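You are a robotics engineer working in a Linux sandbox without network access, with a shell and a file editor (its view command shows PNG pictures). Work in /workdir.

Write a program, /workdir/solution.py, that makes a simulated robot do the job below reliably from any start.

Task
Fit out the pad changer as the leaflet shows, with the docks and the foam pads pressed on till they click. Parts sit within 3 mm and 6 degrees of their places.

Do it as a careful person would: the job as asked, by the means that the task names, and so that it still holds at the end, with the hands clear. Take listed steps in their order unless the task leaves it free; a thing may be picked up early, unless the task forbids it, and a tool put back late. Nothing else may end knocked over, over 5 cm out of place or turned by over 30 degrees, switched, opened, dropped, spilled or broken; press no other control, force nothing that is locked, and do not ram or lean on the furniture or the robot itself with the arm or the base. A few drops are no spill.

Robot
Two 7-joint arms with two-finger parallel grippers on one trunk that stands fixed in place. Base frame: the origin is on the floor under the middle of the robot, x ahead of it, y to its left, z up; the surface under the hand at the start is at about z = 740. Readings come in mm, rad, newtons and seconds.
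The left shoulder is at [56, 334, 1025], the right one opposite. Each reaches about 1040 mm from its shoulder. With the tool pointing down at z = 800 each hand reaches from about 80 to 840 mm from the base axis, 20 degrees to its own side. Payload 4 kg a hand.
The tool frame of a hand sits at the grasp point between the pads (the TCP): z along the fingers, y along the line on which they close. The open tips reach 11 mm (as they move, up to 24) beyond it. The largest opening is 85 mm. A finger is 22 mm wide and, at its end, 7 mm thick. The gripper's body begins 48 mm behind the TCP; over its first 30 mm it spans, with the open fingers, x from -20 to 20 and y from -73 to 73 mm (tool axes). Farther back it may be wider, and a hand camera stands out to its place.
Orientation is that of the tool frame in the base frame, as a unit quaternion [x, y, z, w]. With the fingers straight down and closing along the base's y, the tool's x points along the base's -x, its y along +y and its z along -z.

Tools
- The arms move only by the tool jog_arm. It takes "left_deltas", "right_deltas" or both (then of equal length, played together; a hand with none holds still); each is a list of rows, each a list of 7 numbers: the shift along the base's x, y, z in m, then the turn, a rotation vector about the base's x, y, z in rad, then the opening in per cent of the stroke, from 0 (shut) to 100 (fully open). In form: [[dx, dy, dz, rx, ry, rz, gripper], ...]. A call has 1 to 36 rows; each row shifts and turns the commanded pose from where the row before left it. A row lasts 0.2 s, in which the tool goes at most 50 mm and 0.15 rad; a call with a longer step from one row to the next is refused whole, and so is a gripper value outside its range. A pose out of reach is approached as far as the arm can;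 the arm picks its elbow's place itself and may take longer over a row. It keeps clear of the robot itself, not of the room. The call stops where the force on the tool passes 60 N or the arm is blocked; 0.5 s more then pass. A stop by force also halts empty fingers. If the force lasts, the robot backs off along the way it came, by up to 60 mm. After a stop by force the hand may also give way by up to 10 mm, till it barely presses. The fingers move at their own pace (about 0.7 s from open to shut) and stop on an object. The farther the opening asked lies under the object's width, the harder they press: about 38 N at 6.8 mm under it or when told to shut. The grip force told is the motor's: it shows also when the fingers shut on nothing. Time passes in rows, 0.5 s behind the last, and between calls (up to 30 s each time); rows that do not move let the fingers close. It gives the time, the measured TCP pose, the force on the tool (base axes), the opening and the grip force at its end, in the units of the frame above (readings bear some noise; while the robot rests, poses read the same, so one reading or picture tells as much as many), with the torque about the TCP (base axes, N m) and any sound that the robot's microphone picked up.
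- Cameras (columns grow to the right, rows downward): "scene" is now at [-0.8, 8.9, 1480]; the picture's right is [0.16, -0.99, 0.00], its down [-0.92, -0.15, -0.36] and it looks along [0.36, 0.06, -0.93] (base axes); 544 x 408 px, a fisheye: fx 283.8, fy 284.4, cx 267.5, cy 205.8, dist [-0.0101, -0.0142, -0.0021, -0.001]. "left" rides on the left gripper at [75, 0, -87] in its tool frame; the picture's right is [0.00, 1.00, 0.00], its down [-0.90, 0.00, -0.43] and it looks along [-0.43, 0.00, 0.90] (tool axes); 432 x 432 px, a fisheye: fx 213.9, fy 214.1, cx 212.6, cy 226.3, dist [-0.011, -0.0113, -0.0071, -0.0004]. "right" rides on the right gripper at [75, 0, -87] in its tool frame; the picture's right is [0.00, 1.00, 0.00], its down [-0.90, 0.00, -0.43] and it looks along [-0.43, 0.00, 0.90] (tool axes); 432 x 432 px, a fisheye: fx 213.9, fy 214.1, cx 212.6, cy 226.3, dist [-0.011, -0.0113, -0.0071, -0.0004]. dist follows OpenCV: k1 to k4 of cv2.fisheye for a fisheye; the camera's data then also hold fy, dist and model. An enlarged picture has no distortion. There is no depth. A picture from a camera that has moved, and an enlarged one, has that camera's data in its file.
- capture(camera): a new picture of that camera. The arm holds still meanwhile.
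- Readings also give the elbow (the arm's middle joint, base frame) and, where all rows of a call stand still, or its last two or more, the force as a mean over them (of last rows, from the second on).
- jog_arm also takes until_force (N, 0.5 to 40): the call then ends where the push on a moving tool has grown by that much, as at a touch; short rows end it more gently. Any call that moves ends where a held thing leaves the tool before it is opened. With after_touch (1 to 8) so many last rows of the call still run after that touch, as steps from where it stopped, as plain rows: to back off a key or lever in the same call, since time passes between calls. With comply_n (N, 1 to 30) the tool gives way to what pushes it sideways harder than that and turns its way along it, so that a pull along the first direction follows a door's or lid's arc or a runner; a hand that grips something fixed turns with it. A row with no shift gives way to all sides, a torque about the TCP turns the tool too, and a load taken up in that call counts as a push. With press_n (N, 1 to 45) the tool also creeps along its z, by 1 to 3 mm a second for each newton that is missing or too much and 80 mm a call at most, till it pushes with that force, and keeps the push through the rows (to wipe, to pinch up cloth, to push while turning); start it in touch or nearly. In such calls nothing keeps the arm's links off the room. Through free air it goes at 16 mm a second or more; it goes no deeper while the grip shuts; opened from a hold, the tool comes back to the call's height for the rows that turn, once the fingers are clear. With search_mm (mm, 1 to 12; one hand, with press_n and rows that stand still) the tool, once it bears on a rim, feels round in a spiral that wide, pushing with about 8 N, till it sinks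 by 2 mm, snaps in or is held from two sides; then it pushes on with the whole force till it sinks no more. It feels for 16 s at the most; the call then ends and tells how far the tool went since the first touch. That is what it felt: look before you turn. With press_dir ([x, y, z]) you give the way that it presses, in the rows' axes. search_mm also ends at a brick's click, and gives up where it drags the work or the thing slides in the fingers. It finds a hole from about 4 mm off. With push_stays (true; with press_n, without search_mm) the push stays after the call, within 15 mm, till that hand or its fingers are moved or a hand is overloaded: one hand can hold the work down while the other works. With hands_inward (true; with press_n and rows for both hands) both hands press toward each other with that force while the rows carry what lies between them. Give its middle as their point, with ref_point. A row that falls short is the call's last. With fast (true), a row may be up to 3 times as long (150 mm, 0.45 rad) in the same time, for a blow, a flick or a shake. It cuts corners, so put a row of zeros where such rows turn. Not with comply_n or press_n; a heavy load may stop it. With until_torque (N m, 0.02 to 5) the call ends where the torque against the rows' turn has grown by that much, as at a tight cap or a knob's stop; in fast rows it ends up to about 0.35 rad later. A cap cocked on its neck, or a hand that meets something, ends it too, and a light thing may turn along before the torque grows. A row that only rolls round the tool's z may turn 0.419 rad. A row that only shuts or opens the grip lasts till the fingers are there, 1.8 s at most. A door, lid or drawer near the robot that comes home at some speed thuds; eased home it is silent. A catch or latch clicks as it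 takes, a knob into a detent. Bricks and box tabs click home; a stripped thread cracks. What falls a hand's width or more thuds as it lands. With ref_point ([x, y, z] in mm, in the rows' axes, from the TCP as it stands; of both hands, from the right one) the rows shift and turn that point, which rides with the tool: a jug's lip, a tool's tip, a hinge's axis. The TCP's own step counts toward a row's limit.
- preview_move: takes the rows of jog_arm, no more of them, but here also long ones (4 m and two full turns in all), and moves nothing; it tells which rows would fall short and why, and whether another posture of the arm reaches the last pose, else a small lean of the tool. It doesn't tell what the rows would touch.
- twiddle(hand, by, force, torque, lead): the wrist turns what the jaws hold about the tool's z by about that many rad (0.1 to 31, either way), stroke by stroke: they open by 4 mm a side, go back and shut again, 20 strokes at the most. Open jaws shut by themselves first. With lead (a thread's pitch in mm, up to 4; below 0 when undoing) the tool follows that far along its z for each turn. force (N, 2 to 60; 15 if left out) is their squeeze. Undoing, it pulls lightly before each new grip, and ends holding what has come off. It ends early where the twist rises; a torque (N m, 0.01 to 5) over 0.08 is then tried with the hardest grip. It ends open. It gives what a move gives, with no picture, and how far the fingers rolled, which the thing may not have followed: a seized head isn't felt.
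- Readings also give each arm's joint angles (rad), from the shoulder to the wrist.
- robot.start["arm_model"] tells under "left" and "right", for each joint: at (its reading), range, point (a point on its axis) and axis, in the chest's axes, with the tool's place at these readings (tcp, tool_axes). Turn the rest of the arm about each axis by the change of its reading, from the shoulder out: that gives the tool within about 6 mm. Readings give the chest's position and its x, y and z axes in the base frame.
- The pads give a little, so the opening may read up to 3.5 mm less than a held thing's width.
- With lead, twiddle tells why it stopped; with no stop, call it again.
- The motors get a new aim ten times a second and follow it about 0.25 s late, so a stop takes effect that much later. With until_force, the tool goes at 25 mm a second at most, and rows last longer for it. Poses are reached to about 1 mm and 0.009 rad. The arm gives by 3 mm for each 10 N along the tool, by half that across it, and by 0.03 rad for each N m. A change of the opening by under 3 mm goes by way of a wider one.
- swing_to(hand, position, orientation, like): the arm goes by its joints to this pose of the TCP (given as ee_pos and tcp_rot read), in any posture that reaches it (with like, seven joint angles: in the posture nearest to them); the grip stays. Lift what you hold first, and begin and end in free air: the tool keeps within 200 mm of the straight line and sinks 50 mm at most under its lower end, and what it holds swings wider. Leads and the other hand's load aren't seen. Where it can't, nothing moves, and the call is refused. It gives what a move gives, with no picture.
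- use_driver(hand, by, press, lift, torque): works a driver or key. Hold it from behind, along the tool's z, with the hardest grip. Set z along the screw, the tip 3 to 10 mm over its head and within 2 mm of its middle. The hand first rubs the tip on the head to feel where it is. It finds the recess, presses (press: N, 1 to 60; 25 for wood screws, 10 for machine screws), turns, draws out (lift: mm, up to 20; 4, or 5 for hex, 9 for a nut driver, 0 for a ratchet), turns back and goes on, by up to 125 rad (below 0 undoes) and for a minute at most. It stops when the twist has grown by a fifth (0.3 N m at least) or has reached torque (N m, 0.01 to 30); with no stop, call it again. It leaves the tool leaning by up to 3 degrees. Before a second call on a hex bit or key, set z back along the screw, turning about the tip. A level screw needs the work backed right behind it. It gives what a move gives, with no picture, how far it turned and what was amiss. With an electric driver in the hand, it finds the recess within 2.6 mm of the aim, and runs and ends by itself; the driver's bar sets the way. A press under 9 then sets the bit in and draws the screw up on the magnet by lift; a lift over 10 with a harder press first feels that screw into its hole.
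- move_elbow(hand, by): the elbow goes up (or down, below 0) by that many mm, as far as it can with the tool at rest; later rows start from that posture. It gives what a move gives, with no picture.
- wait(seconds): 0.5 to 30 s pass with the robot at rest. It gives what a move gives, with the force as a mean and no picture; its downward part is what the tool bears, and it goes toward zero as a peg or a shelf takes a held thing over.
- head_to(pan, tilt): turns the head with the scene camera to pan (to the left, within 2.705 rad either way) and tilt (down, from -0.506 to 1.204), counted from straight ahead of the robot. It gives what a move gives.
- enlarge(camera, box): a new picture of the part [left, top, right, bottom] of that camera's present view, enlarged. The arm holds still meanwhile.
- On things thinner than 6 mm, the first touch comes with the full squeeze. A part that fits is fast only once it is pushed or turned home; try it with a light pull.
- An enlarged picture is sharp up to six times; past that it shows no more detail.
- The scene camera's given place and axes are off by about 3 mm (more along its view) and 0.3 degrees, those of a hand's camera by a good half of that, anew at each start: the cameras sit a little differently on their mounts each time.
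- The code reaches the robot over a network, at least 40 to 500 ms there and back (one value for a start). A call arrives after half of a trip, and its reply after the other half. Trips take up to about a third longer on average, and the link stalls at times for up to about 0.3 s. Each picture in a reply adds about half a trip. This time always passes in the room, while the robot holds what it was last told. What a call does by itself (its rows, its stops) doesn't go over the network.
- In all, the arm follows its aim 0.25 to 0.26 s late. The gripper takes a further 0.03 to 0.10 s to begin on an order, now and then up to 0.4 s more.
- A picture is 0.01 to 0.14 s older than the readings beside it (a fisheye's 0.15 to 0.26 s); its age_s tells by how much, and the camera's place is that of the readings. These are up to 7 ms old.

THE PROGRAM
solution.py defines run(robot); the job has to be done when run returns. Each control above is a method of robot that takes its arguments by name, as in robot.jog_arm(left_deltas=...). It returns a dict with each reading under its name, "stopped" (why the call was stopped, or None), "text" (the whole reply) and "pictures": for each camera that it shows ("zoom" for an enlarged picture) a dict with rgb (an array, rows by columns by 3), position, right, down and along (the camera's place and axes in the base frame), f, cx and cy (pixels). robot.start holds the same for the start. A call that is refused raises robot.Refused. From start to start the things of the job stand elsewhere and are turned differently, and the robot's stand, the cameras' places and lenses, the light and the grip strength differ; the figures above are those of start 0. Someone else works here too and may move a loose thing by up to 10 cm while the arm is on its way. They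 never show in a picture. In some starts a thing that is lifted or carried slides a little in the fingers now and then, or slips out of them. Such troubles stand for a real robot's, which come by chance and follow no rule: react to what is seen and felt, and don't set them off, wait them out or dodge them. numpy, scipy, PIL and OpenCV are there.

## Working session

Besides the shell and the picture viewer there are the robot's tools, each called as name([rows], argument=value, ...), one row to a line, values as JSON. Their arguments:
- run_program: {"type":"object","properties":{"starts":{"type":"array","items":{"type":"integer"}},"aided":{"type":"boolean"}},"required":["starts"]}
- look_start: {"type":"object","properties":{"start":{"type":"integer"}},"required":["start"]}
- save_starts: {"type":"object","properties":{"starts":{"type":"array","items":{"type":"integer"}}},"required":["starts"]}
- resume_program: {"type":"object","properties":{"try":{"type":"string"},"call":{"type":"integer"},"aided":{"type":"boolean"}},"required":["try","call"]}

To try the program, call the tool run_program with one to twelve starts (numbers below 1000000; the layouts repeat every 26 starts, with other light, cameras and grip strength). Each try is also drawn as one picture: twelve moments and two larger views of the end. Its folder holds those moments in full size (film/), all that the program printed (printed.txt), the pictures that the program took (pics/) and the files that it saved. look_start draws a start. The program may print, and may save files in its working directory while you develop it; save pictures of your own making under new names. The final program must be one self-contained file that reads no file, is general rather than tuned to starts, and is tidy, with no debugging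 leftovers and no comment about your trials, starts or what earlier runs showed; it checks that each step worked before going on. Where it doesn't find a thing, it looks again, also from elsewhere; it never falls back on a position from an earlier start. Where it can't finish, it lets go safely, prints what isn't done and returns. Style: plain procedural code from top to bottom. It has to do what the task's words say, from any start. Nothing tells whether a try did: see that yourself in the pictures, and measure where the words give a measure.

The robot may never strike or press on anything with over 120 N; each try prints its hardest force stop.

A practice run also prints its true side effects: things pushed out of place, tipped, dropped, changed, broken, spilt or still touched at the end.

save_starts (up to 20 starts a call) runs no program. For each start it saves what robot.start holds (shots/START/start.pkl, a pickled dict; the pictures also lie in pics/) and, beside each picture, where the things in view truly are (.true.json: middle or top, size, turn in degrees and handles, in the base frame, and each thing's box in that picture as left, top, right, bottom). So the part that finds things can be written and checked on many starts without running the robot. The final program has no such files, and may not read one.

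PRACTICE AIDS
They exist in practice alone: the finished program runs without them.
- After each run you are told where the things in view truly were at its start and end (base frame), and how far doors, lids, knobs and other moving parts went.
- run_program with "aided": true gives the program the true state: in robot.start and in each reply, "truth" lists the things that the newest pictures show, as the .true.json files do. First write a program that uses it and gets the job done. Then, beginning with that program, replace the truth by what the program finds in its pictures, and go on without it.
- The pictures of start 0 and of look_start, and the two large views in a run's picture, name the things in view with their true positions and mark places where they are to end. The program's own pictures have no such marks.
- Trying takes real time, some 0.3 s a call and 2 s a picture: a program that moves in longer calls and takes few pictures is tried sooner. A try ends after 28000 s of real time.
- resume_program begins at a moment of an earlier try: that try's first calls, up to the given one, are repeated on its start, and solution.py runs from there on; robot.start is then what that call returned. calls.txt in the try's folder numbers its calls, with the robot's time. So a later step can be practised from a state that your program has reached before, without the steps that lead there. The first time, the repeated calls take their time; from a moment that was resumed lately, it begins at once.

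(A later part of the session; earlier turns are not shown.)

```bash
cd /workdir; cat src/c_plan.py
```

```text
# ---------------------------------------------------------------- the hand and the room around it
# A pose of a hand is [x, y, z, yaw, lean along x, lean along y]; straight lines between poses keep the wrist's winding.
# A hold gives a part's middle and axis in the tool's frame, its span between the fingers and the gap to take it with.

SIDE = {"left": 1, "right": -1}
FINGERS_DOWN = np.diag([-1.0, 1.0, -1.0])
RISE = np.array([0, 0, 1.0, 0, 0, 0])
STROKE, LOOK_HEIGHT, TALLEST_PART = 85, 75, 62
MAP_CORNER, MAP_SIZE = np.array([-420, -760]), (900, 1520)
# Room kept round the hand, sideways and below, and the cost of a pose that lacks it.
MARGINS = [(1, 1, np.inf), (3, 2, 5), (6, 3, 2), (11, 3, 0.7)]


def rotation_of(pose):
    return turned([pose[5], -pose[4], 0]) @ turned(UP * pose[3]) @ FINGERS_DOWN


def pose_of(tcp, rotation, near_yaw):
    lean = unit(rotation[:2, 2]) * np.arccos(np.clip(-rotation[2, 2], -1, 1))
    flat = turned([-lean[1], lean[0], 0]) @ rotation @ FINGERS_DOWN
    yaw = near_yaw + (np.arctan2(flat[1, 0], flat[0, 0]) - near_yaw + np.pi) % (2 * np.pi) - np.pi
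    return np.array([*tcp, yaw, *lean])


def is_near(a, b, distance, turn):
    return np.linalg.norm(a[:3] - b[:3]) < distance and np.linalg.norm(a[3:] - b[3:]) < turn


def fingertip(gap):
    """How far the fingers reach beyond the TCP at an opening."""
    return 11 + 57.15 * (np.sqrt(1 - (gap / 114.3 - 0.0997) ** 2) - 0.765)


def hand_boxes(gap):
    """The fingers, the gripper's body, the wrist and the cameras, as boxes in the tool's frame."""
    half, tip = gap / 2, fingertip(gap)
    finger = np.array([[[-11, half, tip - 38], [11, half + 7, tip]],
                       [[-8, half + 7, tip - 38], [8, half + 15, tip - 9]],
                       [[-20, half, tip - 58], [20, half + 33, tip - 33]]])
    return np.vstack([finger, finger[:, ::-1] * [1, -1, 1],
                      [[[-20, -73, -100], [20, 73, -45]], [[-46, -46, -340], [46, 46, -78]],
                       [[40, -22, -125], [100, 22, -68]], [[0, -50, -200], [85, 50, -140]]]])


@lru_cache(maxsize=100)
def hand_points(gap):
    points = []
    for box in hand_boxes(gap):
        spacing = 4 if box[:, 2].max() > 0 else 9 if box[:, 2].max() > -70 else 16
        counts = np.ceil(abs(box[1] - box[0]) / spacing).astype(int) + 1
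        cells = np.indices(counts).reshape(3, -1).T / (counts - 1)
        points.append(box[0] + (box[1] - box[0]) * cells[((cells == 0) | (cells == 1)).any(1)])
    return np.vstack(points)


def strain(hand, tcp, rotations):
    """What it costs the arm to take each pose (infinite if out of reach), and the yaw that its wrist would have."""
    side, fingers = SIDE[hand], rotations[:, :, 2]
    arm = tcp - 309.5 * fingers - [58, 332 * side, 1025]
    length = np.linalg.norm(arm, axis=1)
    along, outward = unit(arm), np.array([0, 0.3 * side, 1])
    cos = np.clip((420.8 ** 2 - 314.3 ** 2 + length ** 2) / (2 * 420.8 * length), -1, 1)[:, None]
    forearm = unit(arm - 420.8 * (cos * along + np.sqrt(1 - cos ** 2) * unit(outward - (along @ outward)[:, None] * along)))
    bend = np.arccos(np.clip((forearm * fingers).sum(1), -1, 1))
    hinge = unit(np.cross(forearm, fingers))
    twist = np.arccos(np.clip((hinge * unit(np.cross(outward, along))).sum(1), -1, 1))
    roll = side * np.arctan2(-(hinge * rotations[:, :, 0]).sum(1), (hinge * rotations[:, :, 1]).sum(1)) % (2 * np.pi)
    tilt = np.arccos(np.clip(-fingers[:, 2], -1, 1))
    cost = ((tilt / 0.55) ** 2 + (np.maximum(length - 630, 0) / 40) ** 2 + (np.maximum(330 - length, 0) / 40) ** 2
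            + (np.maximum(bend - 1.7, 0) / 0.15) ** 2 + (np.maximum(0.5 - bend, 0) / 0.15) ** 2
            + (twist / 1.3) ** 4 + ((roll - np.pi) / 2.4) ** 6 + 0.1 * roll)
    beyond = (length > 712) | (length < 250) | (bend > 2) | (abs(roll - np.pi) > 2.9) | (tilt > 1.3)
    return np.where(beyond, np.inf, cost), np.arctan2(-hinge[:, 0], hinge[:, 1]) + side * roll


def on_board(job, local):
    return job.board[:3] + np.array(local, float) @ turned(UP * job.board[3]).T


def map_cells(job, points):
    """The map's cells under points, and the points' heights over the table."""
    local = (points - job.board[:3]) @ turned(UP * job.board[3])
    cells = np.clip(np.round(local[..., :2] - MAP_CORNER).astype(int), 0, np.array(MAP_SIZE) - 1)
    return (cells[..., 0], cells[..., 1]), local[..., 2] - TABLE_Z


def map_fixtures(job):
    """Map the heights over the table of what parts rest on (ground), cannot be in (solid), and of all that stays put."""
    x, y = np.indices(MAP_SIZE) + MAP_CORNER[:, None, None]
    ground = np.where((x >= BOARD_X[0]) & (x <= BOARD_X[1]) & (abs(y) <= BOARD_Y), BOARD_Z - TABLE_Z, 0)
    ground[(abs(x) <= BASE_X) & (abs(y) <= BASE_Y)] = -TABLE_Z
    solid = ground
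    if job.leaflet is not None:
        foot, heading = (job.leaflet[:3] - job.board[:3]) @ turned(UP * job.board[3]), job.leaflet[3] - job.board[3]
        behind = (x - foot[0]) * np.cos(heading) + (y - foot[1]) * np.sin(heading)
        beside = (y - foot[1]) * np.cos(heading) - (x - foot[0]) * np.sin(heading)
        solid = np.maximum(solid, np.clip((behind + 2) / np.tan(LEAFLET_LEAN), 0, 255) * (abs(beside) <= LEAFLET_Y + 3))
    cleats = (abs(x) <= BASE_X + 10) & (abs(y) <= BASE_Y + 10)
    fixtures = np.maximum(solid, cleats * (BOARD_Z - TABLE_Z + 8))
    for hx, hy, r, height in HOLDERS:
        fixtures[(x - hx) ** 2 + (y - hy) ** 2 <= r ** 2] = BOARD_Z - TABLE_Z + height
    # The table beyond the board's ends holds other things, which the hand passes high above.
    fixtures[(y < -BOARD_Y - 100) | (y > BOARD_Y + 190)] = 255
    job.ground, job.solid, job.fixtures = (heights.astype(np.uint8) for heights in (ground, solid, fixtures))


def map_room(job, without=None):
    """Map the fixtures and all parts but one, grown by each margin."""
    heights = job.fixtures.copy()
    for part in job.loose + [seat for seat in job.seats if seat["filled"]]:
        if part is not without:
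            (u, v), z = map_cells(job, surface(part["kind"], part["middle"], part["axis"]))
            layers = np.zeros_like(heights)
            for level in np.arange(z.max() - 0.5, max(z.min(), 0), -2)[::-1]:
                corners = cv2.convexHull(np.stack([v, u], 1)[z >= level].astype(np.int32))
                cv2.fillConvexPoly(layers, corners, int(min(level + 2, z.max() + 0.5)))
            heights = np.maximum(heights, layers)
    job.room = [cv2.dilate(heights, cv2.getStructuringElement(cv2.MORPH_ELLIPSE, (2 * side + 1,) * 2))
                for side, _, _ in MARGINS]


def crowding(job, points):
    """What it costs to have each set of points so near to other things (infinite if they would touch)."""
    cells, z = map_cells(job, points)
    cost = np.zeros(len(points))
    for heights, (_, below, price) in zip(job.room[::-1], MARGINS[::-1]):
        cost[(z < heights[cells] + float(below)).any(1)] = price
    return cost


def route(job, start, goal, points):
    """The corners of a way that keeps the given points of the tool well over everything."""
    poses = np.linspace(start, goal, 2 + int(np.linalg.norm((goal - start) * [1, 1, 0, 120, 150, 150]) / 12))
    cells, z = map_cells(job, np.array([[*pose[:2], 0] + points @ rotation_of(pose).T for pose in poses]))
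    unseen = TALLEST_PART - 10 if np.linalg.norm((goal - start)[:2]) > 40 else 0  # A part may have been moved.
    level = (np.maximum(job.room[-1][cells], unseen) - z).max() + 18
    return [pose + RISE * max(level - pose[2], 0) for pose in (start, goal)] + [goal]


def over_hole(job, place):
    return min(np.linalg.norm((place - on_board(job, [*hole, 0]))[:2]) for hole in HOLES) < 24


def resting(job, kind, slack):
    """Equations for a part that lies on the ground, unless it is at one of the base's holes."""
    def prior(middle, axis):
        cells, z = map_cells(job, surface(kind, middle, axis))
        return [] if over_hole(job, middle) else [(RISE / slack, np.clip((job.ground[cells] - z).max(), -6, 6) / slack)]
    return prior


def buried(job, kind, middle, axis):
    """The share of a part that a pose would put inside the table, the board, the base or the leaflet."""
    cells, z = map_cells(job, surface(kind, middle, axis))
    return np.mean(job.solid[cells] > z + (16 if over_hole(job, middle) else 5))


def pinched(tcp, rotation):
    """Equations for a part that is centred and squared by the fingers."""
    across = rotation[:, 1]
    return lambda middle, axis: [(np.array([*across * 2, 0, 0, 0]), 2 * across @ (tcp - middle)),
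                                 (np.array([0, 0, 0, *np.cross(axis, across) * 80]), -80 * across @ axis)]


# ---------------------------------------------------------------- choosing grasps

def new_hold(kind, middle, axis, span, spare, price):
    return SimpleNamespace(kind=kind, middle=middle, axis=axis, span=span, gap=span + spare, price=price)


def side_holds(kind, spare):
    """The ways to hold a part across its width, each with the cost of a slight grip or of a poor view."""
    (low, high), span = SHAPES[kind]["grip"], 2 * SHAPES[kind]["radius"]
    band, tip = np.arange(low + 0.5, high), fingertip(span)
    offsets = [0] + [(high - low) / 2 - inset for inset in (1, 4, 10) if (high - low) / 2 - inset > 3]
    found = []
    for slant in np.radians(np.arange(-168, 181, 12)):
        axis = np.array([np.sin(slant), 0, -np.cos(slant)])
        for spot in (low + high) / 2 + np.array(offsets) * (1 if abs(slant) < 1.7 else -1):
            for depth in (5, 8, 13):
                middle = UP * (tip - depth) - axis * spot
                x, _, z = (middle + band[:, None] * axis).T
                gripped = ((abs(x) < 10) & (z < tip - 1.5)).sum()
                price = (0.25 * max(min(len(band), 18) - gripped, 0) + 0.12 * (13 - depth) + 0.3 * (12 - spare)
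                         + 1.5 * ("pad" in kind and 0.3 < slant < 1))
                if gripped >= 7:
                    found.append(new_hold(kind, middle, axis, span, spare, price))
    return found


def end_holds(kind):
    """The ways to pinch a part along its axis, which only serve to move it out of a tight spot."""
    low, high, inset = SHAPES[kind]["pinch"]
    middle = np.array([0, (SHAPES[kind]["height"] - low - high) / 2, fingertip(high - low) + inset])
    return [new_hold(kind, middle * [1, end, 1], np.array([0, end, 0]), high - low, 12, 4) for end in (1, -1)]


def load_points(hold):
    return np.vstack([hand_points(hold.span), surface(hold.kind, hold.middle, hold.axis)])


def stances(job, hand, hold, place, rolls=24):
    """The poses in which a hand has its part at a place (middle and axis), as (cost, pose), the cheapest first."""
    toward = UP if abs(place["axis"][2]) < 0.99 else on_board(job, [1, 0, 0]) - job.board[:3]
    spins = turned(np.outer(np.arange(rolls) * 2 * np.pi / rolls, UP))
    rotations = frame_about(place["axis"], toward) @ spins @ frame_about(hold.axis, np.cross([0, 1, 0], hold.axis) + UP / 99).T
    tcps = place["middle"] - rotations @ hold.middle
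    cost, yaws = strain(hand, tcps, rotations)
    cost += (rotations[:, 2, 1] / 0.25) ** 2
    open_ones = np.nonzero(cost < 25)[0]
    shut = hand_points(hold.span)
    points = np.vstack([hand_points(hold.gap), shut[shut[:, 2] > 5]])
    cost = cost[open_ones] + crowding(job, tcps[open_ones, None] + points @ rotations[open_ones].transpose(0, 2, 1))
    return [(cost[i], pose_of(tcps[k], rotations[k], yaws[k]))
            for i, k in zip(np.argsort(cost), open_ones[np.argsort(cost)]) if cost[i] < np.inf]


def plans(job, part, goals, holds):
    """The ways to pick a part up and bring it to one of the goals, the cheapest first."""
    found = []
    for hand in SIDE:
        here = job.pose[hand]
        near = np.linalg.norm(here[:3] - part["middle"]) < 200
        for hold in holds:
            picks = [(cost + hold.price + (min(4 * abs(pick - here)[3:].sum(), 2) if near else 2)
                      + 4 * sum(is_near(pick, other, 12, 0.35) for other in job.failed), pick)
                     for cost, pick in stances(job, hand, hold, part)[:6]]
            for goal in goals if picks else []:
                found += [dict(cost=cost + more + goal.get("price", 0) + 0.25 * abs(end[3] - pick[3]),
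                               hand=hand, hold=hold, pick=pick, end=end, goal=goal)
                          for more, end in stances(job, hand, hold, goal)[:4] for cost, pick in picks]
    return sorted(found, key=lambda plan: plan["cost"])


def set_downs(job, kind):
    """Poses in which a part can be left on a free patch of the table, in front of the board."""
    patches = [on_board(job, [x, y, TABLE_Z]) for x in (-150, -185) for y in range(-240, 241, 30)]
    ring = np.array([[r * np.cos(t), r * np.sin(t), 4] for r in range(0, 121, 15) for t in np.arange(0, 6.28, 0.2)])

    def drawback(patch):
        cells, _ = map_cells(job, patch + ring)
        taken = np.linalg.norm(ring[job.room[-1][cells] > 12], axis=1)
        return abs(patch[1]) - 6 * taken.min(initial=110)

    patch = min(patches, key=drawback)
    tilts = (1.05, np.pi / 2, 2.7) if "plate" in kind else (np.pi / 2,)
    axes = [np.array([np.sin(t) * np.cos(h), np.sin(t) * np.sin(h), np.cos(t)]) for t in tilts for h in np.arange(8) * np.pi / 4]
    return [dict(kind=kind, middle=patch - UP * surface(kind, np.zeros(3), axis)[:, 2].min(), axis=axis)
            for axis in [UP] + axes + [-UP]]


def priced(job, goals, seat):
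    """Places to leave a part at, in the order of what it costs to go on from there to its seat."""
    for goal in goals:
        goal["price"] = 30 + 10 * angle(goal["axis"], UP) / 90
    for hand in SIDE:
        for hold in side_holds(seat["kind"], 12):
            for more, _ in stances(job, hand, hold, seat)[:1]:
                for goal in goals:
                    for cost, _ in stances(job, hand, hold, goal)[:1]:
                        goal["price"] = min(goal["price"], cost + more + hold.price + 4)
    return sorted(goals, key=lambda goal: goal["price"])
```

```bash
cd /workdir; cat src/d_act.py
```

```text
# ---------------------------------------------------------------- moving

PARKED = {hand: np.array([270, 340 * side, 1150, 1.5 * side, 0, 0]) for hand, side in SIDE.items()}
PARKED_JOINTS = np.array([-0.2, -0.25, -0.2, 1.75, -0.05, 1.65, 1.6])


def take_in(job, reply):
    """Keep a reply's readings. The wrist's joints tell how far round each hand is wound."""
    job.now.update(reply)
    job.clicked |= "heard: snap" in reply.get("text", "")
    for hand, side in SIDE.items():
        tcp, joints = job.now[hand + "_ee_pos"], job.now[hand + "_joint angles"]
        yaw = np.arctan2(tcp[1] - 332 * side, tcp[0] - 58) + side * (np.pi - joints[6] - 0.8 * joints[4])
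        job.pose[hand] = pose_of(tcp, Rotation.from_quat(job.now[hand + "_tcp_rot"]).as_matrix(), yaw)


def call(job, control, **arguments):
    reply = getattr(job.robot, control)(**arguments)
    take_in(job, reply)
    return reply


def still_row(job, hand):
    return [0] * 6 + [100 * job.grip[hand] / STROKE]


def rows_through(job, hand, corners, stride, swing=0.14, ending=(0.65, 0.3, 0.05)):
    """Rows that take a hand through some poses, slowing down at each."""
    rows, start = [], job.pose[hand]
    for goal in corners:
        span = goal - start
        count = max(np.linalg.norm(span[:3]) / stride, (abs(span[3]) + np.linalg.norm(span[4:])) / swing)
        if count > 1e-3:
            shares = np.cumsum([0] + [1] * int(count) + list(ending))
            poses = start + np.outer(shares / shares[-1], span)
            rows += [[*(b - a)[:3] / 1000, *Rotation.from_matrix(rotation_of(b) @ rotation_of(a).T).as_rotvec(),
                      100 * job.grip[hand] / STROKE] for a, b in zip(poses, poses[1:])]
        start = goal
    return rows


def move(job, hand, corners, stride=45, **options):
    """Move through some poses; tells whether the hand got to the last one."""
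    rows = rows_through(job, hand, corners, stride) + [still_row(job, hand)]
    for first in range(0, len(rows), 36):
        if call(job, "jog_arm", **{hand + "_deltas": rows[first:first + 36]}, **options)["stopped"]:
            break
    return is_near(job.pose[hand], corners[-1], 5, 0.06)


def creep(job, hand, goal, force):
    """Move slowly, stopping at a touch."""
    return move(job, hand, [goal], stride=5, until_force=force)


def travel(job, hand, goal, hold=None):
    """Go to a pose over all that is in the way, empty or with a part."""
    points = load_points(hold) if hold else hand_points(job.grip[hand])
    return move(job, hand, route(job, job.pose[hand], goal, points), stride=35 if hold else 45)


def can_follow(job, hand, corners):
    rows = rows_through(job, hand, corners, stride=300, swing=0.6, ending=(1,))
    try:
        return not rows or "fall short" not in job.robot.preview_move(**{hand + "_deltas": rows})["text"]
    except job.robot.Refused:
        return False


def set_fingers(job, hand, gap):
    job.grip[hand] = gap
    call(job, "jog_arm", **{hand + "_deltas": [still_row(job, hand)]})


def is_holding(job, hand, hold):
    return -4 < job.now[hand + "_finger_gap"] - hold.span < 2


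def is_empty(job, hand):
    return job.grip[hand] > 0 or job.now[hand + "_finger_gap"] < 3


def backed_off(pose, distance):
    """A pose that far up from another, along a way on which open fingers pass a part."""
    across = rotation_of(pose)[:, 1]
    return pose + np.append(unit(UP - across[2] * across) * distance, np.zeros(3))


def swing_to_park(job, hand):
    move(job, hand, [job.pose[hand] + RISE * max(1120 - job.pose[hand][2], 0)])
    with suppress(job.robot.Refused):
        call(job, "swing_to", hand=hand, position=PARKED[hand][:3].tolist(), like=PARKED_JOINTS.tolist(),
             orientation=Rotation.from_matrix(rotation_of(PARKED[hand])).as_quat().tolist())


def park(job, hand):
    """Take a hand out of the head's view, with the arm in a posture that can go anywhere."""
    if not is_near(job.pose[hand], PARKED[hand], 30, 0.2):
        map_room(job)
        travel(job, hand, PARKED[hand])
        if abs(job.now[hand + "_joint angles"] - PARKED_JOINTS).max() > 0.9:
            swing_to_park(job, hand)


# ---------------------------------------------------------------- looking

AXES = sphere(70)
TILES = [(x, y) for x in (-100, 140) for y in (-375, -125, 125, 375)]
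# The scores that make a part worth a closer look, and that confirm it there.
LIKELY, SURE = 0.3, 0.45


def camera_pose(picture):
    return np.array(picture["position"]), np.stack([picture[k] for k in ("right", "down", "along")], 1)


def snap(job, camera, place, size):
    """An enlarged picture of a patch about `size` wide round a place."""
    lens = job.lens[camera]
    eye, axes = camera_pose(lens)
    if camera in SIDE:
        tcp, rotation = job.pose[camera][:3], rotation_of(job.pose[camera])
        eye, axes = tcp + rotation @ job.mount[camera][0], rotation @ job.mount[camera][1]
    ray = (place - eye) @ axes
    off = np.arctan2(np.hypot(ray[0], ray[1]), ray[2])
    spot = [lens["cx"], lens["cy"]] + unit(ray[:2]) * lens["f"] * off * (1 + lens["dist"] @ off ** np.array([2, 4, 6, 8]))
    limits = np.array(lens["rgb"].shape[1::-1])
    half = np.clip(lens["f"] * size / 2 / np.linalg.norm(ray), 36, limits.min() / 2)
    spot = np.clip(spot, half, limits - half)
    reply = call(job, "enlarge", camera=camera, box=[int(edge) for edge in (*spot - half, *spot + half)])
    view = make_view(reply["pictures"]["zoom"], job.fix[camera], job.gain[camera])
    if camera in SIDE:
        view["fingers"] = tcp, rotation, hand_boxes(job.now[camera + "_finger_gap"])[:7]
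    return view


def hover(job, hand, place, roll, lean=0.0, sway=0.0):
    """Bring a hand's camera over a place, leaning outward no less than asked and as far as the reach needs."""
    outward = unit(place[:2] - [58, 332 * SIDE[hand]])
    yaw = np.arctan2(outward[1], outward[0]) + SIDE[hand] * roll
    poses = np.array([[0, 0, 0, yaw, *(outward * more + outward[::-1] * [-sway, sway])] for more in np.arange(lean, 0.9, 0.05)])
    rotations = np.array([rotation_of(pose) for pose in poses])
    poses[:, :3] = place - 150 * rotations[:, :, 2]
    cost = strain(hand, poses[:, :3], rotations)[0]
    cost += crowding(job, poses[:, None, :3] + hand_points(STROKE) @ rotations.transpose(0, 2, 1))
    job.grip[hand] = STROKE
    return cost.min() < np.inf and travel(job, hand, poses[cost.argmin()])


def find_board(job):
    """Find the board roughly with the head, turning it about if need be."""
    for pan, tilt in ((0, 0.85), (0.35, 0.85), (-0.35, 0.85), (0, 1.1), (0, 0.65)):
        call(job, "head_to", pan=pan, tilt=tilt)
        job.lens["scene"] = call(job, "capture", camera="scene")["pictures"]["scene"]
        place = np.array([600 * np.cos(pan), 600 * np.sin(pan), 740 - TABLE_Z])
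        view = snap(job, "scene", place, 1200)
        stand = spot_fixture(board_outline(), view, place, np.array([200, 250]))
        job.board, _, share = fit_fixture(board_outline(), stand, [20, 20, 0.5, 0.1], [view], sigmas=(9, 7, 5, 4, 3, 2))
        if share > 0.5:
            return True
    return False


def find_leaflet(job):
    place = on_board(job, [BOARD_X[1] + 60, 0, TABLE_Z])
    view = snap(job, "scene", place + [60, 0, 110], 600)
    stand = spot_fixture(leaflet_outline(), view, place, np.array([120, 150]))
    stand, _, share = fit_fixture(leaflet_outline(), stand, [20, 20, 0.1, 0.1], [view], sigmas=(6, 4, 3, 2, 1.5))
    job.leaflet = stand if share > 0.45 else None


def head_tiles(job):
    return [snap(job, "scene", on_board(job, [x, y, BOARD_Z]), 360) for x, y in TILES]


def set_up(job):
    """Measure the board's place and, on the board, each camera's error. Tells whether that worked."""
    if not find_board(job):
        return False
    find_leaflet(job)
    map_fixtures(job)
    map_room(job)
    slack = None
    for hand, side in SIDE.items():
        views = []
        for roll, lean, sway in ((0.6, 0, 0.3 * side), (2.0, 0, -0.3 * side), (3.5, 0.5, 0), (1.3, 0, 0), (2.7, 0.2, 0)):
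            if len(views) < 3 and hover(job, hand, job.board[:3], roll, lean, sway):
                views.append(snap(job, hand, job.board[:3], 290))
        park(job, hand)
        if not views:
            return False
        if slack is None:
            job.board, slack = spot_fixture(board_outline(), views[-1], job.board[:3], np.array([40, 40])), [10, 10, 5, 0.05]
        job.board, job.fix[hand], share = fit_fixture(board_outline(), job.board, slack, views, (2, 0.004))
        if share < 0.45:
            return False
        job.gain[hand] = job.gain[hand] * colour_gain(views, job.board)
        slack = [0.15, 0.15, 0.3, 0.001]
    views = head_tiles(job)
    _, job.fix["scene"], share = fit_fixture(board_outline(), job.board, [1e-3, 1e-3, 1e-3, 1e-6], views, (4, 0.006))
    job.gain["scene"] = job.gain["scene"] * colour_gain(views, job.board)
    find_leaflet(job)
    map_fixtures(job)
    for seat in job.seats:
        seat["middle"] = on_board(job, [*HOLES[seat["hole"]], seat["height"]])
    return share > 0.45


def pick_out(kind, view, place, half, axes=AXES, expected=(), prior=None):
    """The best pose of a part within `half` of a place, or None."""
    poses = sum(guesses(kind, view, place, (half, half), axes), list(expected))
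    part = polish(best_fit(kind, poses, view, prior)) if poses else None
    return part if part and part["score"] > LIKELY else None


def search_ground(job, kind, view, place, half):
    """All that might be such a part, lying within `half` of a place."""
    place, found = np.append(place[:2], job.board[2] + BOARD_Z + 10), []
    for (middle, axis), *_ in guesses(kind, view, place, half, AXES[::3], UP, 6 if "dock" in kind else 3):
        if buried(job, kind, middle, axis) < 0.6:
            found += [best_fit(kind, poses, view, resting(job, kind, 1.5))
                      for poses in guesses(kind, view, middle, (16, 16), AXES)]
    return [part for part in found if part["score"] > 0.7 * LIKELY]


def missing(job, kind):
    return sum(not seat["filled"] for seat in job.seats if seat["kind"] == kind) - sum(p["kind"] == kind for p in job.loose)


def is_new(job, part):
    """Tells that a sighting is not just another known part of that make."""
    family = "plate" if "plate" in part["kind"] else part["kind"]
    return all(np.linalg.norm(np.cross(part["middle"] - other["middle"], part["ray"])) > 20
               for other in job.loose + [seat for seat in job.seats if seat["filled"]] if family in other["kind"])


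def adopt(job, candidates, least=LIKELY):
    """Take the likeliest candidates for the parts that are missing."""
    def merit(part):
        doubt = sum(weight for kind, spot, weight in job.doubts if kind == part["kind"] and np.linalg.norm(part["middle"] - spot) < 25)
        return part["score"] - doubt - 2 * buried(job, part["kind"], part["middle"], part["axis"])

    for part in sorted(filter(None, candidates), key=merit, reverse=True):
        if missing(job, part["kind"]) > 0 and merit(part) > least - 0.15 and is_new(job, part):
            part = polish(part)
            if merit(part) > least and is_new(job, part):
                job.loose.append(part)


def forget(job, part, doubt=0.0):
    """Drop a part from those that lie about, and doubt the next sighting of it in that spot by so much."""
    job.loose = [other for other in job.loose if other is not part]
    job.doubts.append((part["kind"], part["middle"], doubt))


def facing(views, place):
    """The view that has a place nearest to its middle."""
    return min(views, key=lambda view: np.linalg.norm(project(view, place) / view["rgb"].shape[1::-1] - 0.5))


def is_still_there(part, view):
    found = fit_part(part["kind"], part["middle"], part["axis"], view, sigmas=(1.5, 1, 0.7))
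    shift = np.cross(found["middle"] - part["middle"], found["ray"])
    return found["score"] > LIKELY and np.linalg.norm(shift) < 4 and angle(found["axis"], part["axis"]) < 20


def nearer_hand(job, place):
    return "left" if place[1] > 0 else "right"


def is_seated(job, hand, seat):
    """Look whether a part sits in its place."""
    def on_axis(middle, _):
        return [(row, row[:3] @ (seat["middle"] - middle)) for row in np.eye(6)[:2]]

    part = fit_part(seat["kind"], seat["middle"], UP, snap(job, hand, seat["middle"], 110), on_axis, (1.5, 1, 0.7, 0.5))
    offset = part["middle"] - seat["middle"]
    return part["score"] > LIKELY and np.linalg.norm(offset[:2]) < 2.5 and offset[2] < 3 and angle(part["axis"], UP) < 6


def recheck(job, seat):
    """Look at a doubtful seat from close by. Tells whether its part is there, in place or not."""
    hand, kind = nearer_hand(job, seat["middle"]), seat["kind"]
    for other in SIDE:
        if other != hand:
            park(job, other)
    map_room(job)
    for roll in (1.3, 2.4):
        seat["filled"] = hover(job, hand, seat["middle"], roll) and is_seated(job, hand, seat)
        if seat["filled"]:
            return True
    job.leads.append((kind, seat["middle"]))
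    before = len(job.loose)
    adopt(job, [pick_out(kind, snap(job, hand, seat["middle"], 140), seat["middle"], 25, prior=resting(job, kind, 3))], SURE)
    return len(job.loose) > before


def survey(job):
    """Check with the head that all is where it was, and seek what is not."""
    for hand in SIDE:
        park(job, hand)
    views = head_tiles(job)
    for part in job.loose:
        if not is_still_there(part, facing(views, part["middle"])):
            forget(job, part)
            job.leads.append((part["kind"], part["middle"]))
    for hole in range(len(HOLES)):
        if not any(np.linalg.norm((part["middle"] - on_board(job, [*HOLES[hole], 0]))[:2]) < 24 for part in job.loose):
            for seat in reversed(job.seats):
                if seat["hole"] == hole and seat["filled"]:
                    if is_still_there(seat, facing(views, seat["middle"])) or recheck(job, seat):
                        break
    candidates = [pick_out(kind, facing(views, place), place, 25, prior=resting(job, kind, 1.5))
                  for kind, place in job.leads[-6:] if missing(job, kind) > 0]
    for kind in SHAPES:
        for view, (x, y) in zip(views, TILES) if missing(job, kind) > 0 else []:
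            candidates += search_ground(job, kind, view, on_board(job, [x, y, 0]), (130, 135))
    adopt(job, candidates)


def hunt(job, kind):
    """Seek a part that the survey missed: farther out with the head, then from close by with the hands."""
    wanted, candidates = missing(job, kind), []
    for hand in SIDE:
        park(job, hand)
    for x, y in [(x, y) for x in (-320, 360) for y in range(-500, 501, 250)] + [(x, y) for x in (-100, 140) for y in (-600, 600)]:
        place = on_board(job, [x, y, TABLE_Z])
        candidates += search_ground(job, kind, snap(job, "scene", place, 360), place, (130, 135))
    adopt(job, candidates, 0.55)
    lead = next((place for other, place in reversed(job.leads) if other == kind), job.board[:3])
    places = [on_board(job, [x, y, TABLE_Z + 30]) for x in (-150, 0, 150) for y in range(-400, 401, 160)]
    for place in [np.append(lead[:2], job.board[2])] + sorted(places, key=lambda place: np.linalg.norm(place - lead)):
        if missing(job, kind) < wanted:
            return
        hand = nearer_hand(job, place)
        park(job, "left" if hand == "right" else "right")
        map_room(job)
        if hover(job, hand, place, 1.6):
            adopt(job, search_ground(job, kind, snap(job, hand, place, 260), place, (100, 100)), SURE)


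def look_closely(job, hand, part):
    """Measure a part's pose with a hand's camera; forget the part if it is not there."""
    kind, middle = part["kind"], part["middle"]
    found = pick_out(kind, snap(job, hand, middle, 140), middle, 30, AXES, [(middle, part["axis"])], resting(job, kind, 3))
    forget(job, part)
    if found and found["score"] - 2 * buried(job, kind, found["middle"], found["axis"]) > SURE and is_new(job, found):
        part.update(found)
        job.loose.append(part)
        return True
    forget(job, part, 0.25)
    return False


def held_pose(job, hand, hold):
    """The middle and the axis of a held part in the base frame."""
    rotation = rotation_of(job.pose[hand])
    return job.pose[hand][:3] + rotation @ hold.middle, rotation @ hold.axis


def measure_hold(job, hand, hold):
    """See how a part now sits in the fingers. It takes clear evidence to believe in a big change."""
    kind, (middle, axis) = hold.kind, held_pose(job, hand, hold)
    view = snap(job, hand, middle, 110)
    tcp, rotation = job.pose[hand][:3], rotation_of(job.pose[hand])
    axes, prior = turned(np.outer(np.radians(np.arange(-90, 91, 10)), rotation[:, 1])) @ axis, pinched(tcp, rotation)
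    fits = [fit_part(kind, middle - UP * slip, axis, view, prior, (1.4, 1, 0.7, 0.5, 0.5)) for slip in (0, 2, 4, 6)]
    fits += filter(None, [pick_out(kind, view, middle, 15, axes, [(middle, axis)], prior)])
    part = max(fits, key=lambda fit: fit["score"] - min(np.linalg.norm(fit["middle"] - middle) / 100 + angle(fit["axis"], axis) / 200, 0.2))
    if part["score"] > LIKELY:
        hold.middle, hold.axis = (part["middle"] - tcp) @ rotation, part["axis"] @ rotation


# ---------------------------------------------------------------- handling one part

def first_feasible(job, options):
    """The cheapest plan that the arm can follow from end to end."""
    refused = []
    for plan in options:
        hand, above = plan["hand"], backed_off(plan["pick"], LOOK_HEIGHT)
        if any(hand == other["hand"] and is_near(plan["pick"], other["pick"], 99, 0.3)
               and is_near(plan["end"], other["end"], 99, 0.3) for other in refused):
            continue
        way = route(job, job.pose[hand], above, hand_points(plan["hold"].gap)) + [plan["pick"]]
        if can_follow(job, hand, way + route(job, plan["pick"], plan["end"], load_points(plan["hold"]))):
            return plan
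        refused.append(plan)
        if len(refused) == 12:
            break
    return None


def choose(job, part, seat):
    """Plan to take a part straight to its seat or, where that is awkward, to set it down for a better grip."""
    kind, goals, options = part["kind"], None, []
    map_room(job, part)
    for spare in (12, 7):
        options = sorted(options + plans(job, part, [seat], side_holds(kind, spare)), key=lambda plan: plan["cost"])
        best = first_feasible(job, options)
        if best and best["cost"] < 16:
            break
        goals = goals or priced(job, set_downs(job, kind), seat)
        options += (plans(job, part, goals[:6], side_holds(kind, spare)) if spare == 12
                    else plans(job, part, goals, side_holds(kind, spare) + end_holds(kind)))
        best = first_feasible(job, sorted(options, key=lambda plan: plan["cost"]))
        if best and best["cost"] < 25:
            break
    return best


def approach(job, part, seat):
    """Bring a hand over a part and look at it closely, till the plan fits what is seen. Gives the plan."""
    for looks in range(5):
        plan = choose(job, part, seat)
        if looks and plan is None:
            break
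        hand = plan["hand"] if plan else nearer_hand(job, part["middle"])
        if looks and is_near(job.pose[hand], backed_off(plan["pick"], LOOK_HEIGHT), 20, 0.3):
            return plan
        park(job, "left" if hand == "right" else "right")
        map_room(job)
        job.grip[hand] = plan["hold"].gap if plan else STROKE
        if not (travel(job, hand, backed_off(plan["pick"], LOOK_HEIGHT)) if plan else hover(job, hand, part["middle"], 1.6)):
            break
        if not look_closely(job, hand, part):
            return None
    job.failed += [plan["pick"]] if plan else []
    forget(job, part, 0.12)
    return None


def let_go(job, hand, hold):
    set_fingers(job, hand, max(hold.gap, min(job.now[hand + "_finger_gap"] + 6, STROKE)))
    move(job, hand, [backed_off(job.pose[hand], LOOK_HEIGHT)], stride=25)


def grasp(job, part, plan):
    """Lower the open fingers round a part and shut them; tells whether they have it."""
    hand, hold = plan["hand"], plan["hold"]
    job.grip[hand] = hold.gap
    move(job, hand, [backed_off(plan["pick"], LOOK_HEIGHT)])
    if creep(job, hand, plan["pick"], 4):
        set_fingers(job, hand, 0)
        if is_holding(job, hand, hold):
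            forget(job, part)
            return True
    job.failed.append(plan["pick"])
    forget(job, part, 0.08)
    let_go(job, hand, hold)
    return False


def bring(job, hand, hold, seat, end):
    """Carry a part to just over its seat, allowing for how it really sits in the fingers."""
    for measured in range(4):
        options = stances(job, hand, hold, seat)
        if not options:
            return False
        end = min(options, key=lambda option: option[0] + 6 * abs(option[1] - end)[3:].sum())[1]
        if measured and is_near(job.pose[hand], end + RISE * (seat["depth"] + 14), 5, 0.1):
            break
        if not (travel(job, hand, end + RISE * (seat["depth"] + 14), hold) and is_holding(job, hand, hold)):
            return False
        measure_hold(job, hand, hold)
    else:
        return False
    move(job, hand, [end + RISE * (seat["depth"] + 5)])
    for _ in range(2):
        middle, axis = held_pose(job, hand, hold)
        miss = (seat["middle"] - middle - (UP - axis) * SHAPES[hold.kind]["height"] / 2) * [1, 1, 0]
        if np.linalg.norm(miss) > 0.7:
            move(job, hand, [job.pose[hand] + np.append(miss, np.zeros(3))])
    return is_holding(job, hand, hold)


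def push_home(job, hand, hold, seat):
    """Lower a part into its seat, feel for the opening if it catches, and press. Tells whether it is down."""
    def proud():
        return held_pose(job, hand, hold)[0][2] - seat["middle"][2]

    job.clicked = False
    creep(job, hand, job.pose[hand] - RISE * (proud() + 6), 6)
    if is_holding(job, hand, hold) and proud() > seat["depth"] - 4:
        call(job, "jog_arm", **{hand + "_deltas": [still_row(job, hand)] * 5}, press_n=12, search_mm=4, press_dir=[0, 0, -1])
    for force in (15, 30) if seat["clicks"] else (12,):
        if is_holding(job, hand, hold) and (not job.clicked if seat["clicks"] else proud() > 1.5):
            creep(job, hand, job.pose[hand] - RISE * (proud() + 15), force)
    return job.clicked or proud() < 3


def set_down(job, hand, hold, plan=None):
    """Leave a held part on the table: as planned, or else as the hand best can."""
    if plan is None:
        options = [dict(cost=cost + 3 * abs(end - job.pose[hand])[3:].sum(), end=end, goal=goal)
                   for goal in set_downs(job, hold.kind) for cost, end in stances(job, hand, hold, goal)]
        patch = set_downs(job, hold.kind)[0]
        as_it_is = dict(end=np.append(patch["middle"] + UP * 60, job.pose[hand][3:]), goal=patch)
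        plan = min(options, key=lambda option: option["cost"], default=as_it_is)
    if not travel(job, hand, plan["end"] + RISE * 20, hold) and not is_empty(job, hand):
        travel(job, hand, np.append(plan["end"][:3] + UP * 50, job.pose[hand][3:]), hold)
    if not is_empty(job, hand):
        creep(job, hand, job.pose[hand] - RISE * (job.pose[hand][2] - job.board[2] - TABLE_Z), 3)
    middle, axis = held_pose(job, hand, hold)
    job.leads.append((hold.kind, middle))
    let_go(job, hand, hold)
    look_closely(job, hand, dict(kind=hold.kind, middle=middle, axis=axis))


def work_on(job, part, seat):
    """One go at a seat. Whatever comes of it, the hand ends empty."""
    plan = approach(job, part, seat)
    if plan is None or not grasp(job, part, plan):
        return
    hand, hold, end = plan["hand"], plan["hold"], plan["end"]
    if plan["goal"] is not seat:
        set_down(job, hand, hold, plan)
        return
    offset = part["middle"] - seat["middle"]
    started = np.linalg.norm(offset[:2]) < 4 and offset[2] < seat["depth"] - 3 and angle(part["axis"], UP) < 8
    for attempt in range(3):
        if not (started and attempt == 0 or bring(job, hand, hold, seat, end)):
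            break
        if push_home(job, hand, hold, seat):
            let_go(job, hand, hold)
            seat["filled"] = is_seated(job, hand, seat)
            if not seat["filled"]:
                recheck(job, seat)
            return
        if not is_holding(job, hand, hold):
            break
    if is_empty(job, hand):
        job.leads.append((hold.kind, np.append(job.pose[hand][:2], job.board[2])))
        let_go(job, hand, hold)
    else:
        set_down(job, hand, hold)


# ---------------------------------------------------------------- the job

def new_job(robot):
    seats = [dict(kind=kind, hole=hole, height=height, depth=depth, clicks=clicks, axis=UP, step=step, filled=False, tries=0)
             for step, row in enumerate(STEPS) for kind, hole, height, depth, clicks in row]
    lens = dict(robot.start["pictures"])
    job = SimpleNamespace(robot=robot, now={}, pose={}, grip=dict(left=STROKE, right=STROKE), clicked=False,
                          lens=lens, mount={}, fix={name: np.zeros(6) for name in lens}, gain={name: 1 for name in lens},
                          board=None, leaflet=None, seats=seats, loose=[], leads=[], doubts=[], failed=[])
    take_in(job, robot.start)
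    for hand in SIDE:
        (eye, axes), rotation = camera_pose(lens[hand]), rotation_of(job.pose[hand])
        job.mount[hand] = (eye - job.pose[hand][:3]) @ rotation, rotation.T @ axes
    return job


def next_task(job):
    """The next seat of the earliest unfinished step, and the part for it (None if none is known)."""
    todo = [seat for seat in job.seats if not seat["filled"]]
    seat = min(todo, key=lambda seat: (seat["step"], seat["tries"] // 4))
    twins = [other for other in todo if other["kind"] == seat["kind"] and other is not seat]

    def way(part):
        distance = np.linalg.norm(part["middle"] - seat["middle"])
        return -1e6 * (distance < 25) + distance ** 2 - sum(np.sum((part["middle"] - twin["middle"]) ** 2) for twin in twins)

    return seat, min((part for part in job.loose if part["kind"] == seat["kind"]), key=way, default=None)


def fit_out(job):
    for hand in SIDE:
        swing_to_park(job, hand)
    if not (set_up(job) or set_up(job)):
        print("The pad changer was not found.")
        return
    while True:
        survey(job)
        if all(seat["filled"] for seat in job.seats):
            break
        seat, part = next_task(job)
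        if part is None:
            hunt(job, seat["kind"])
            seat, part = next_task(job)
        if part:
            seat["tries"] += 1
            work_on(job, part, seat)
        else:
            seat["tries"] += 4
            job.doubts = []
        if seat["tries"] > 14:
            break
    for hand in SIDE:
        park(job, hand)


def run(robot):
    job = new_job(robot)
    fit_out(job)
    undone = [f"{seat['kind']} at hole {seat['hole'] + 1}" for seat in job.seats if not seat["filled"]]
    print("Not done: " + ", ".join(undone) if undone else "The pad changer is fitted out.")
```

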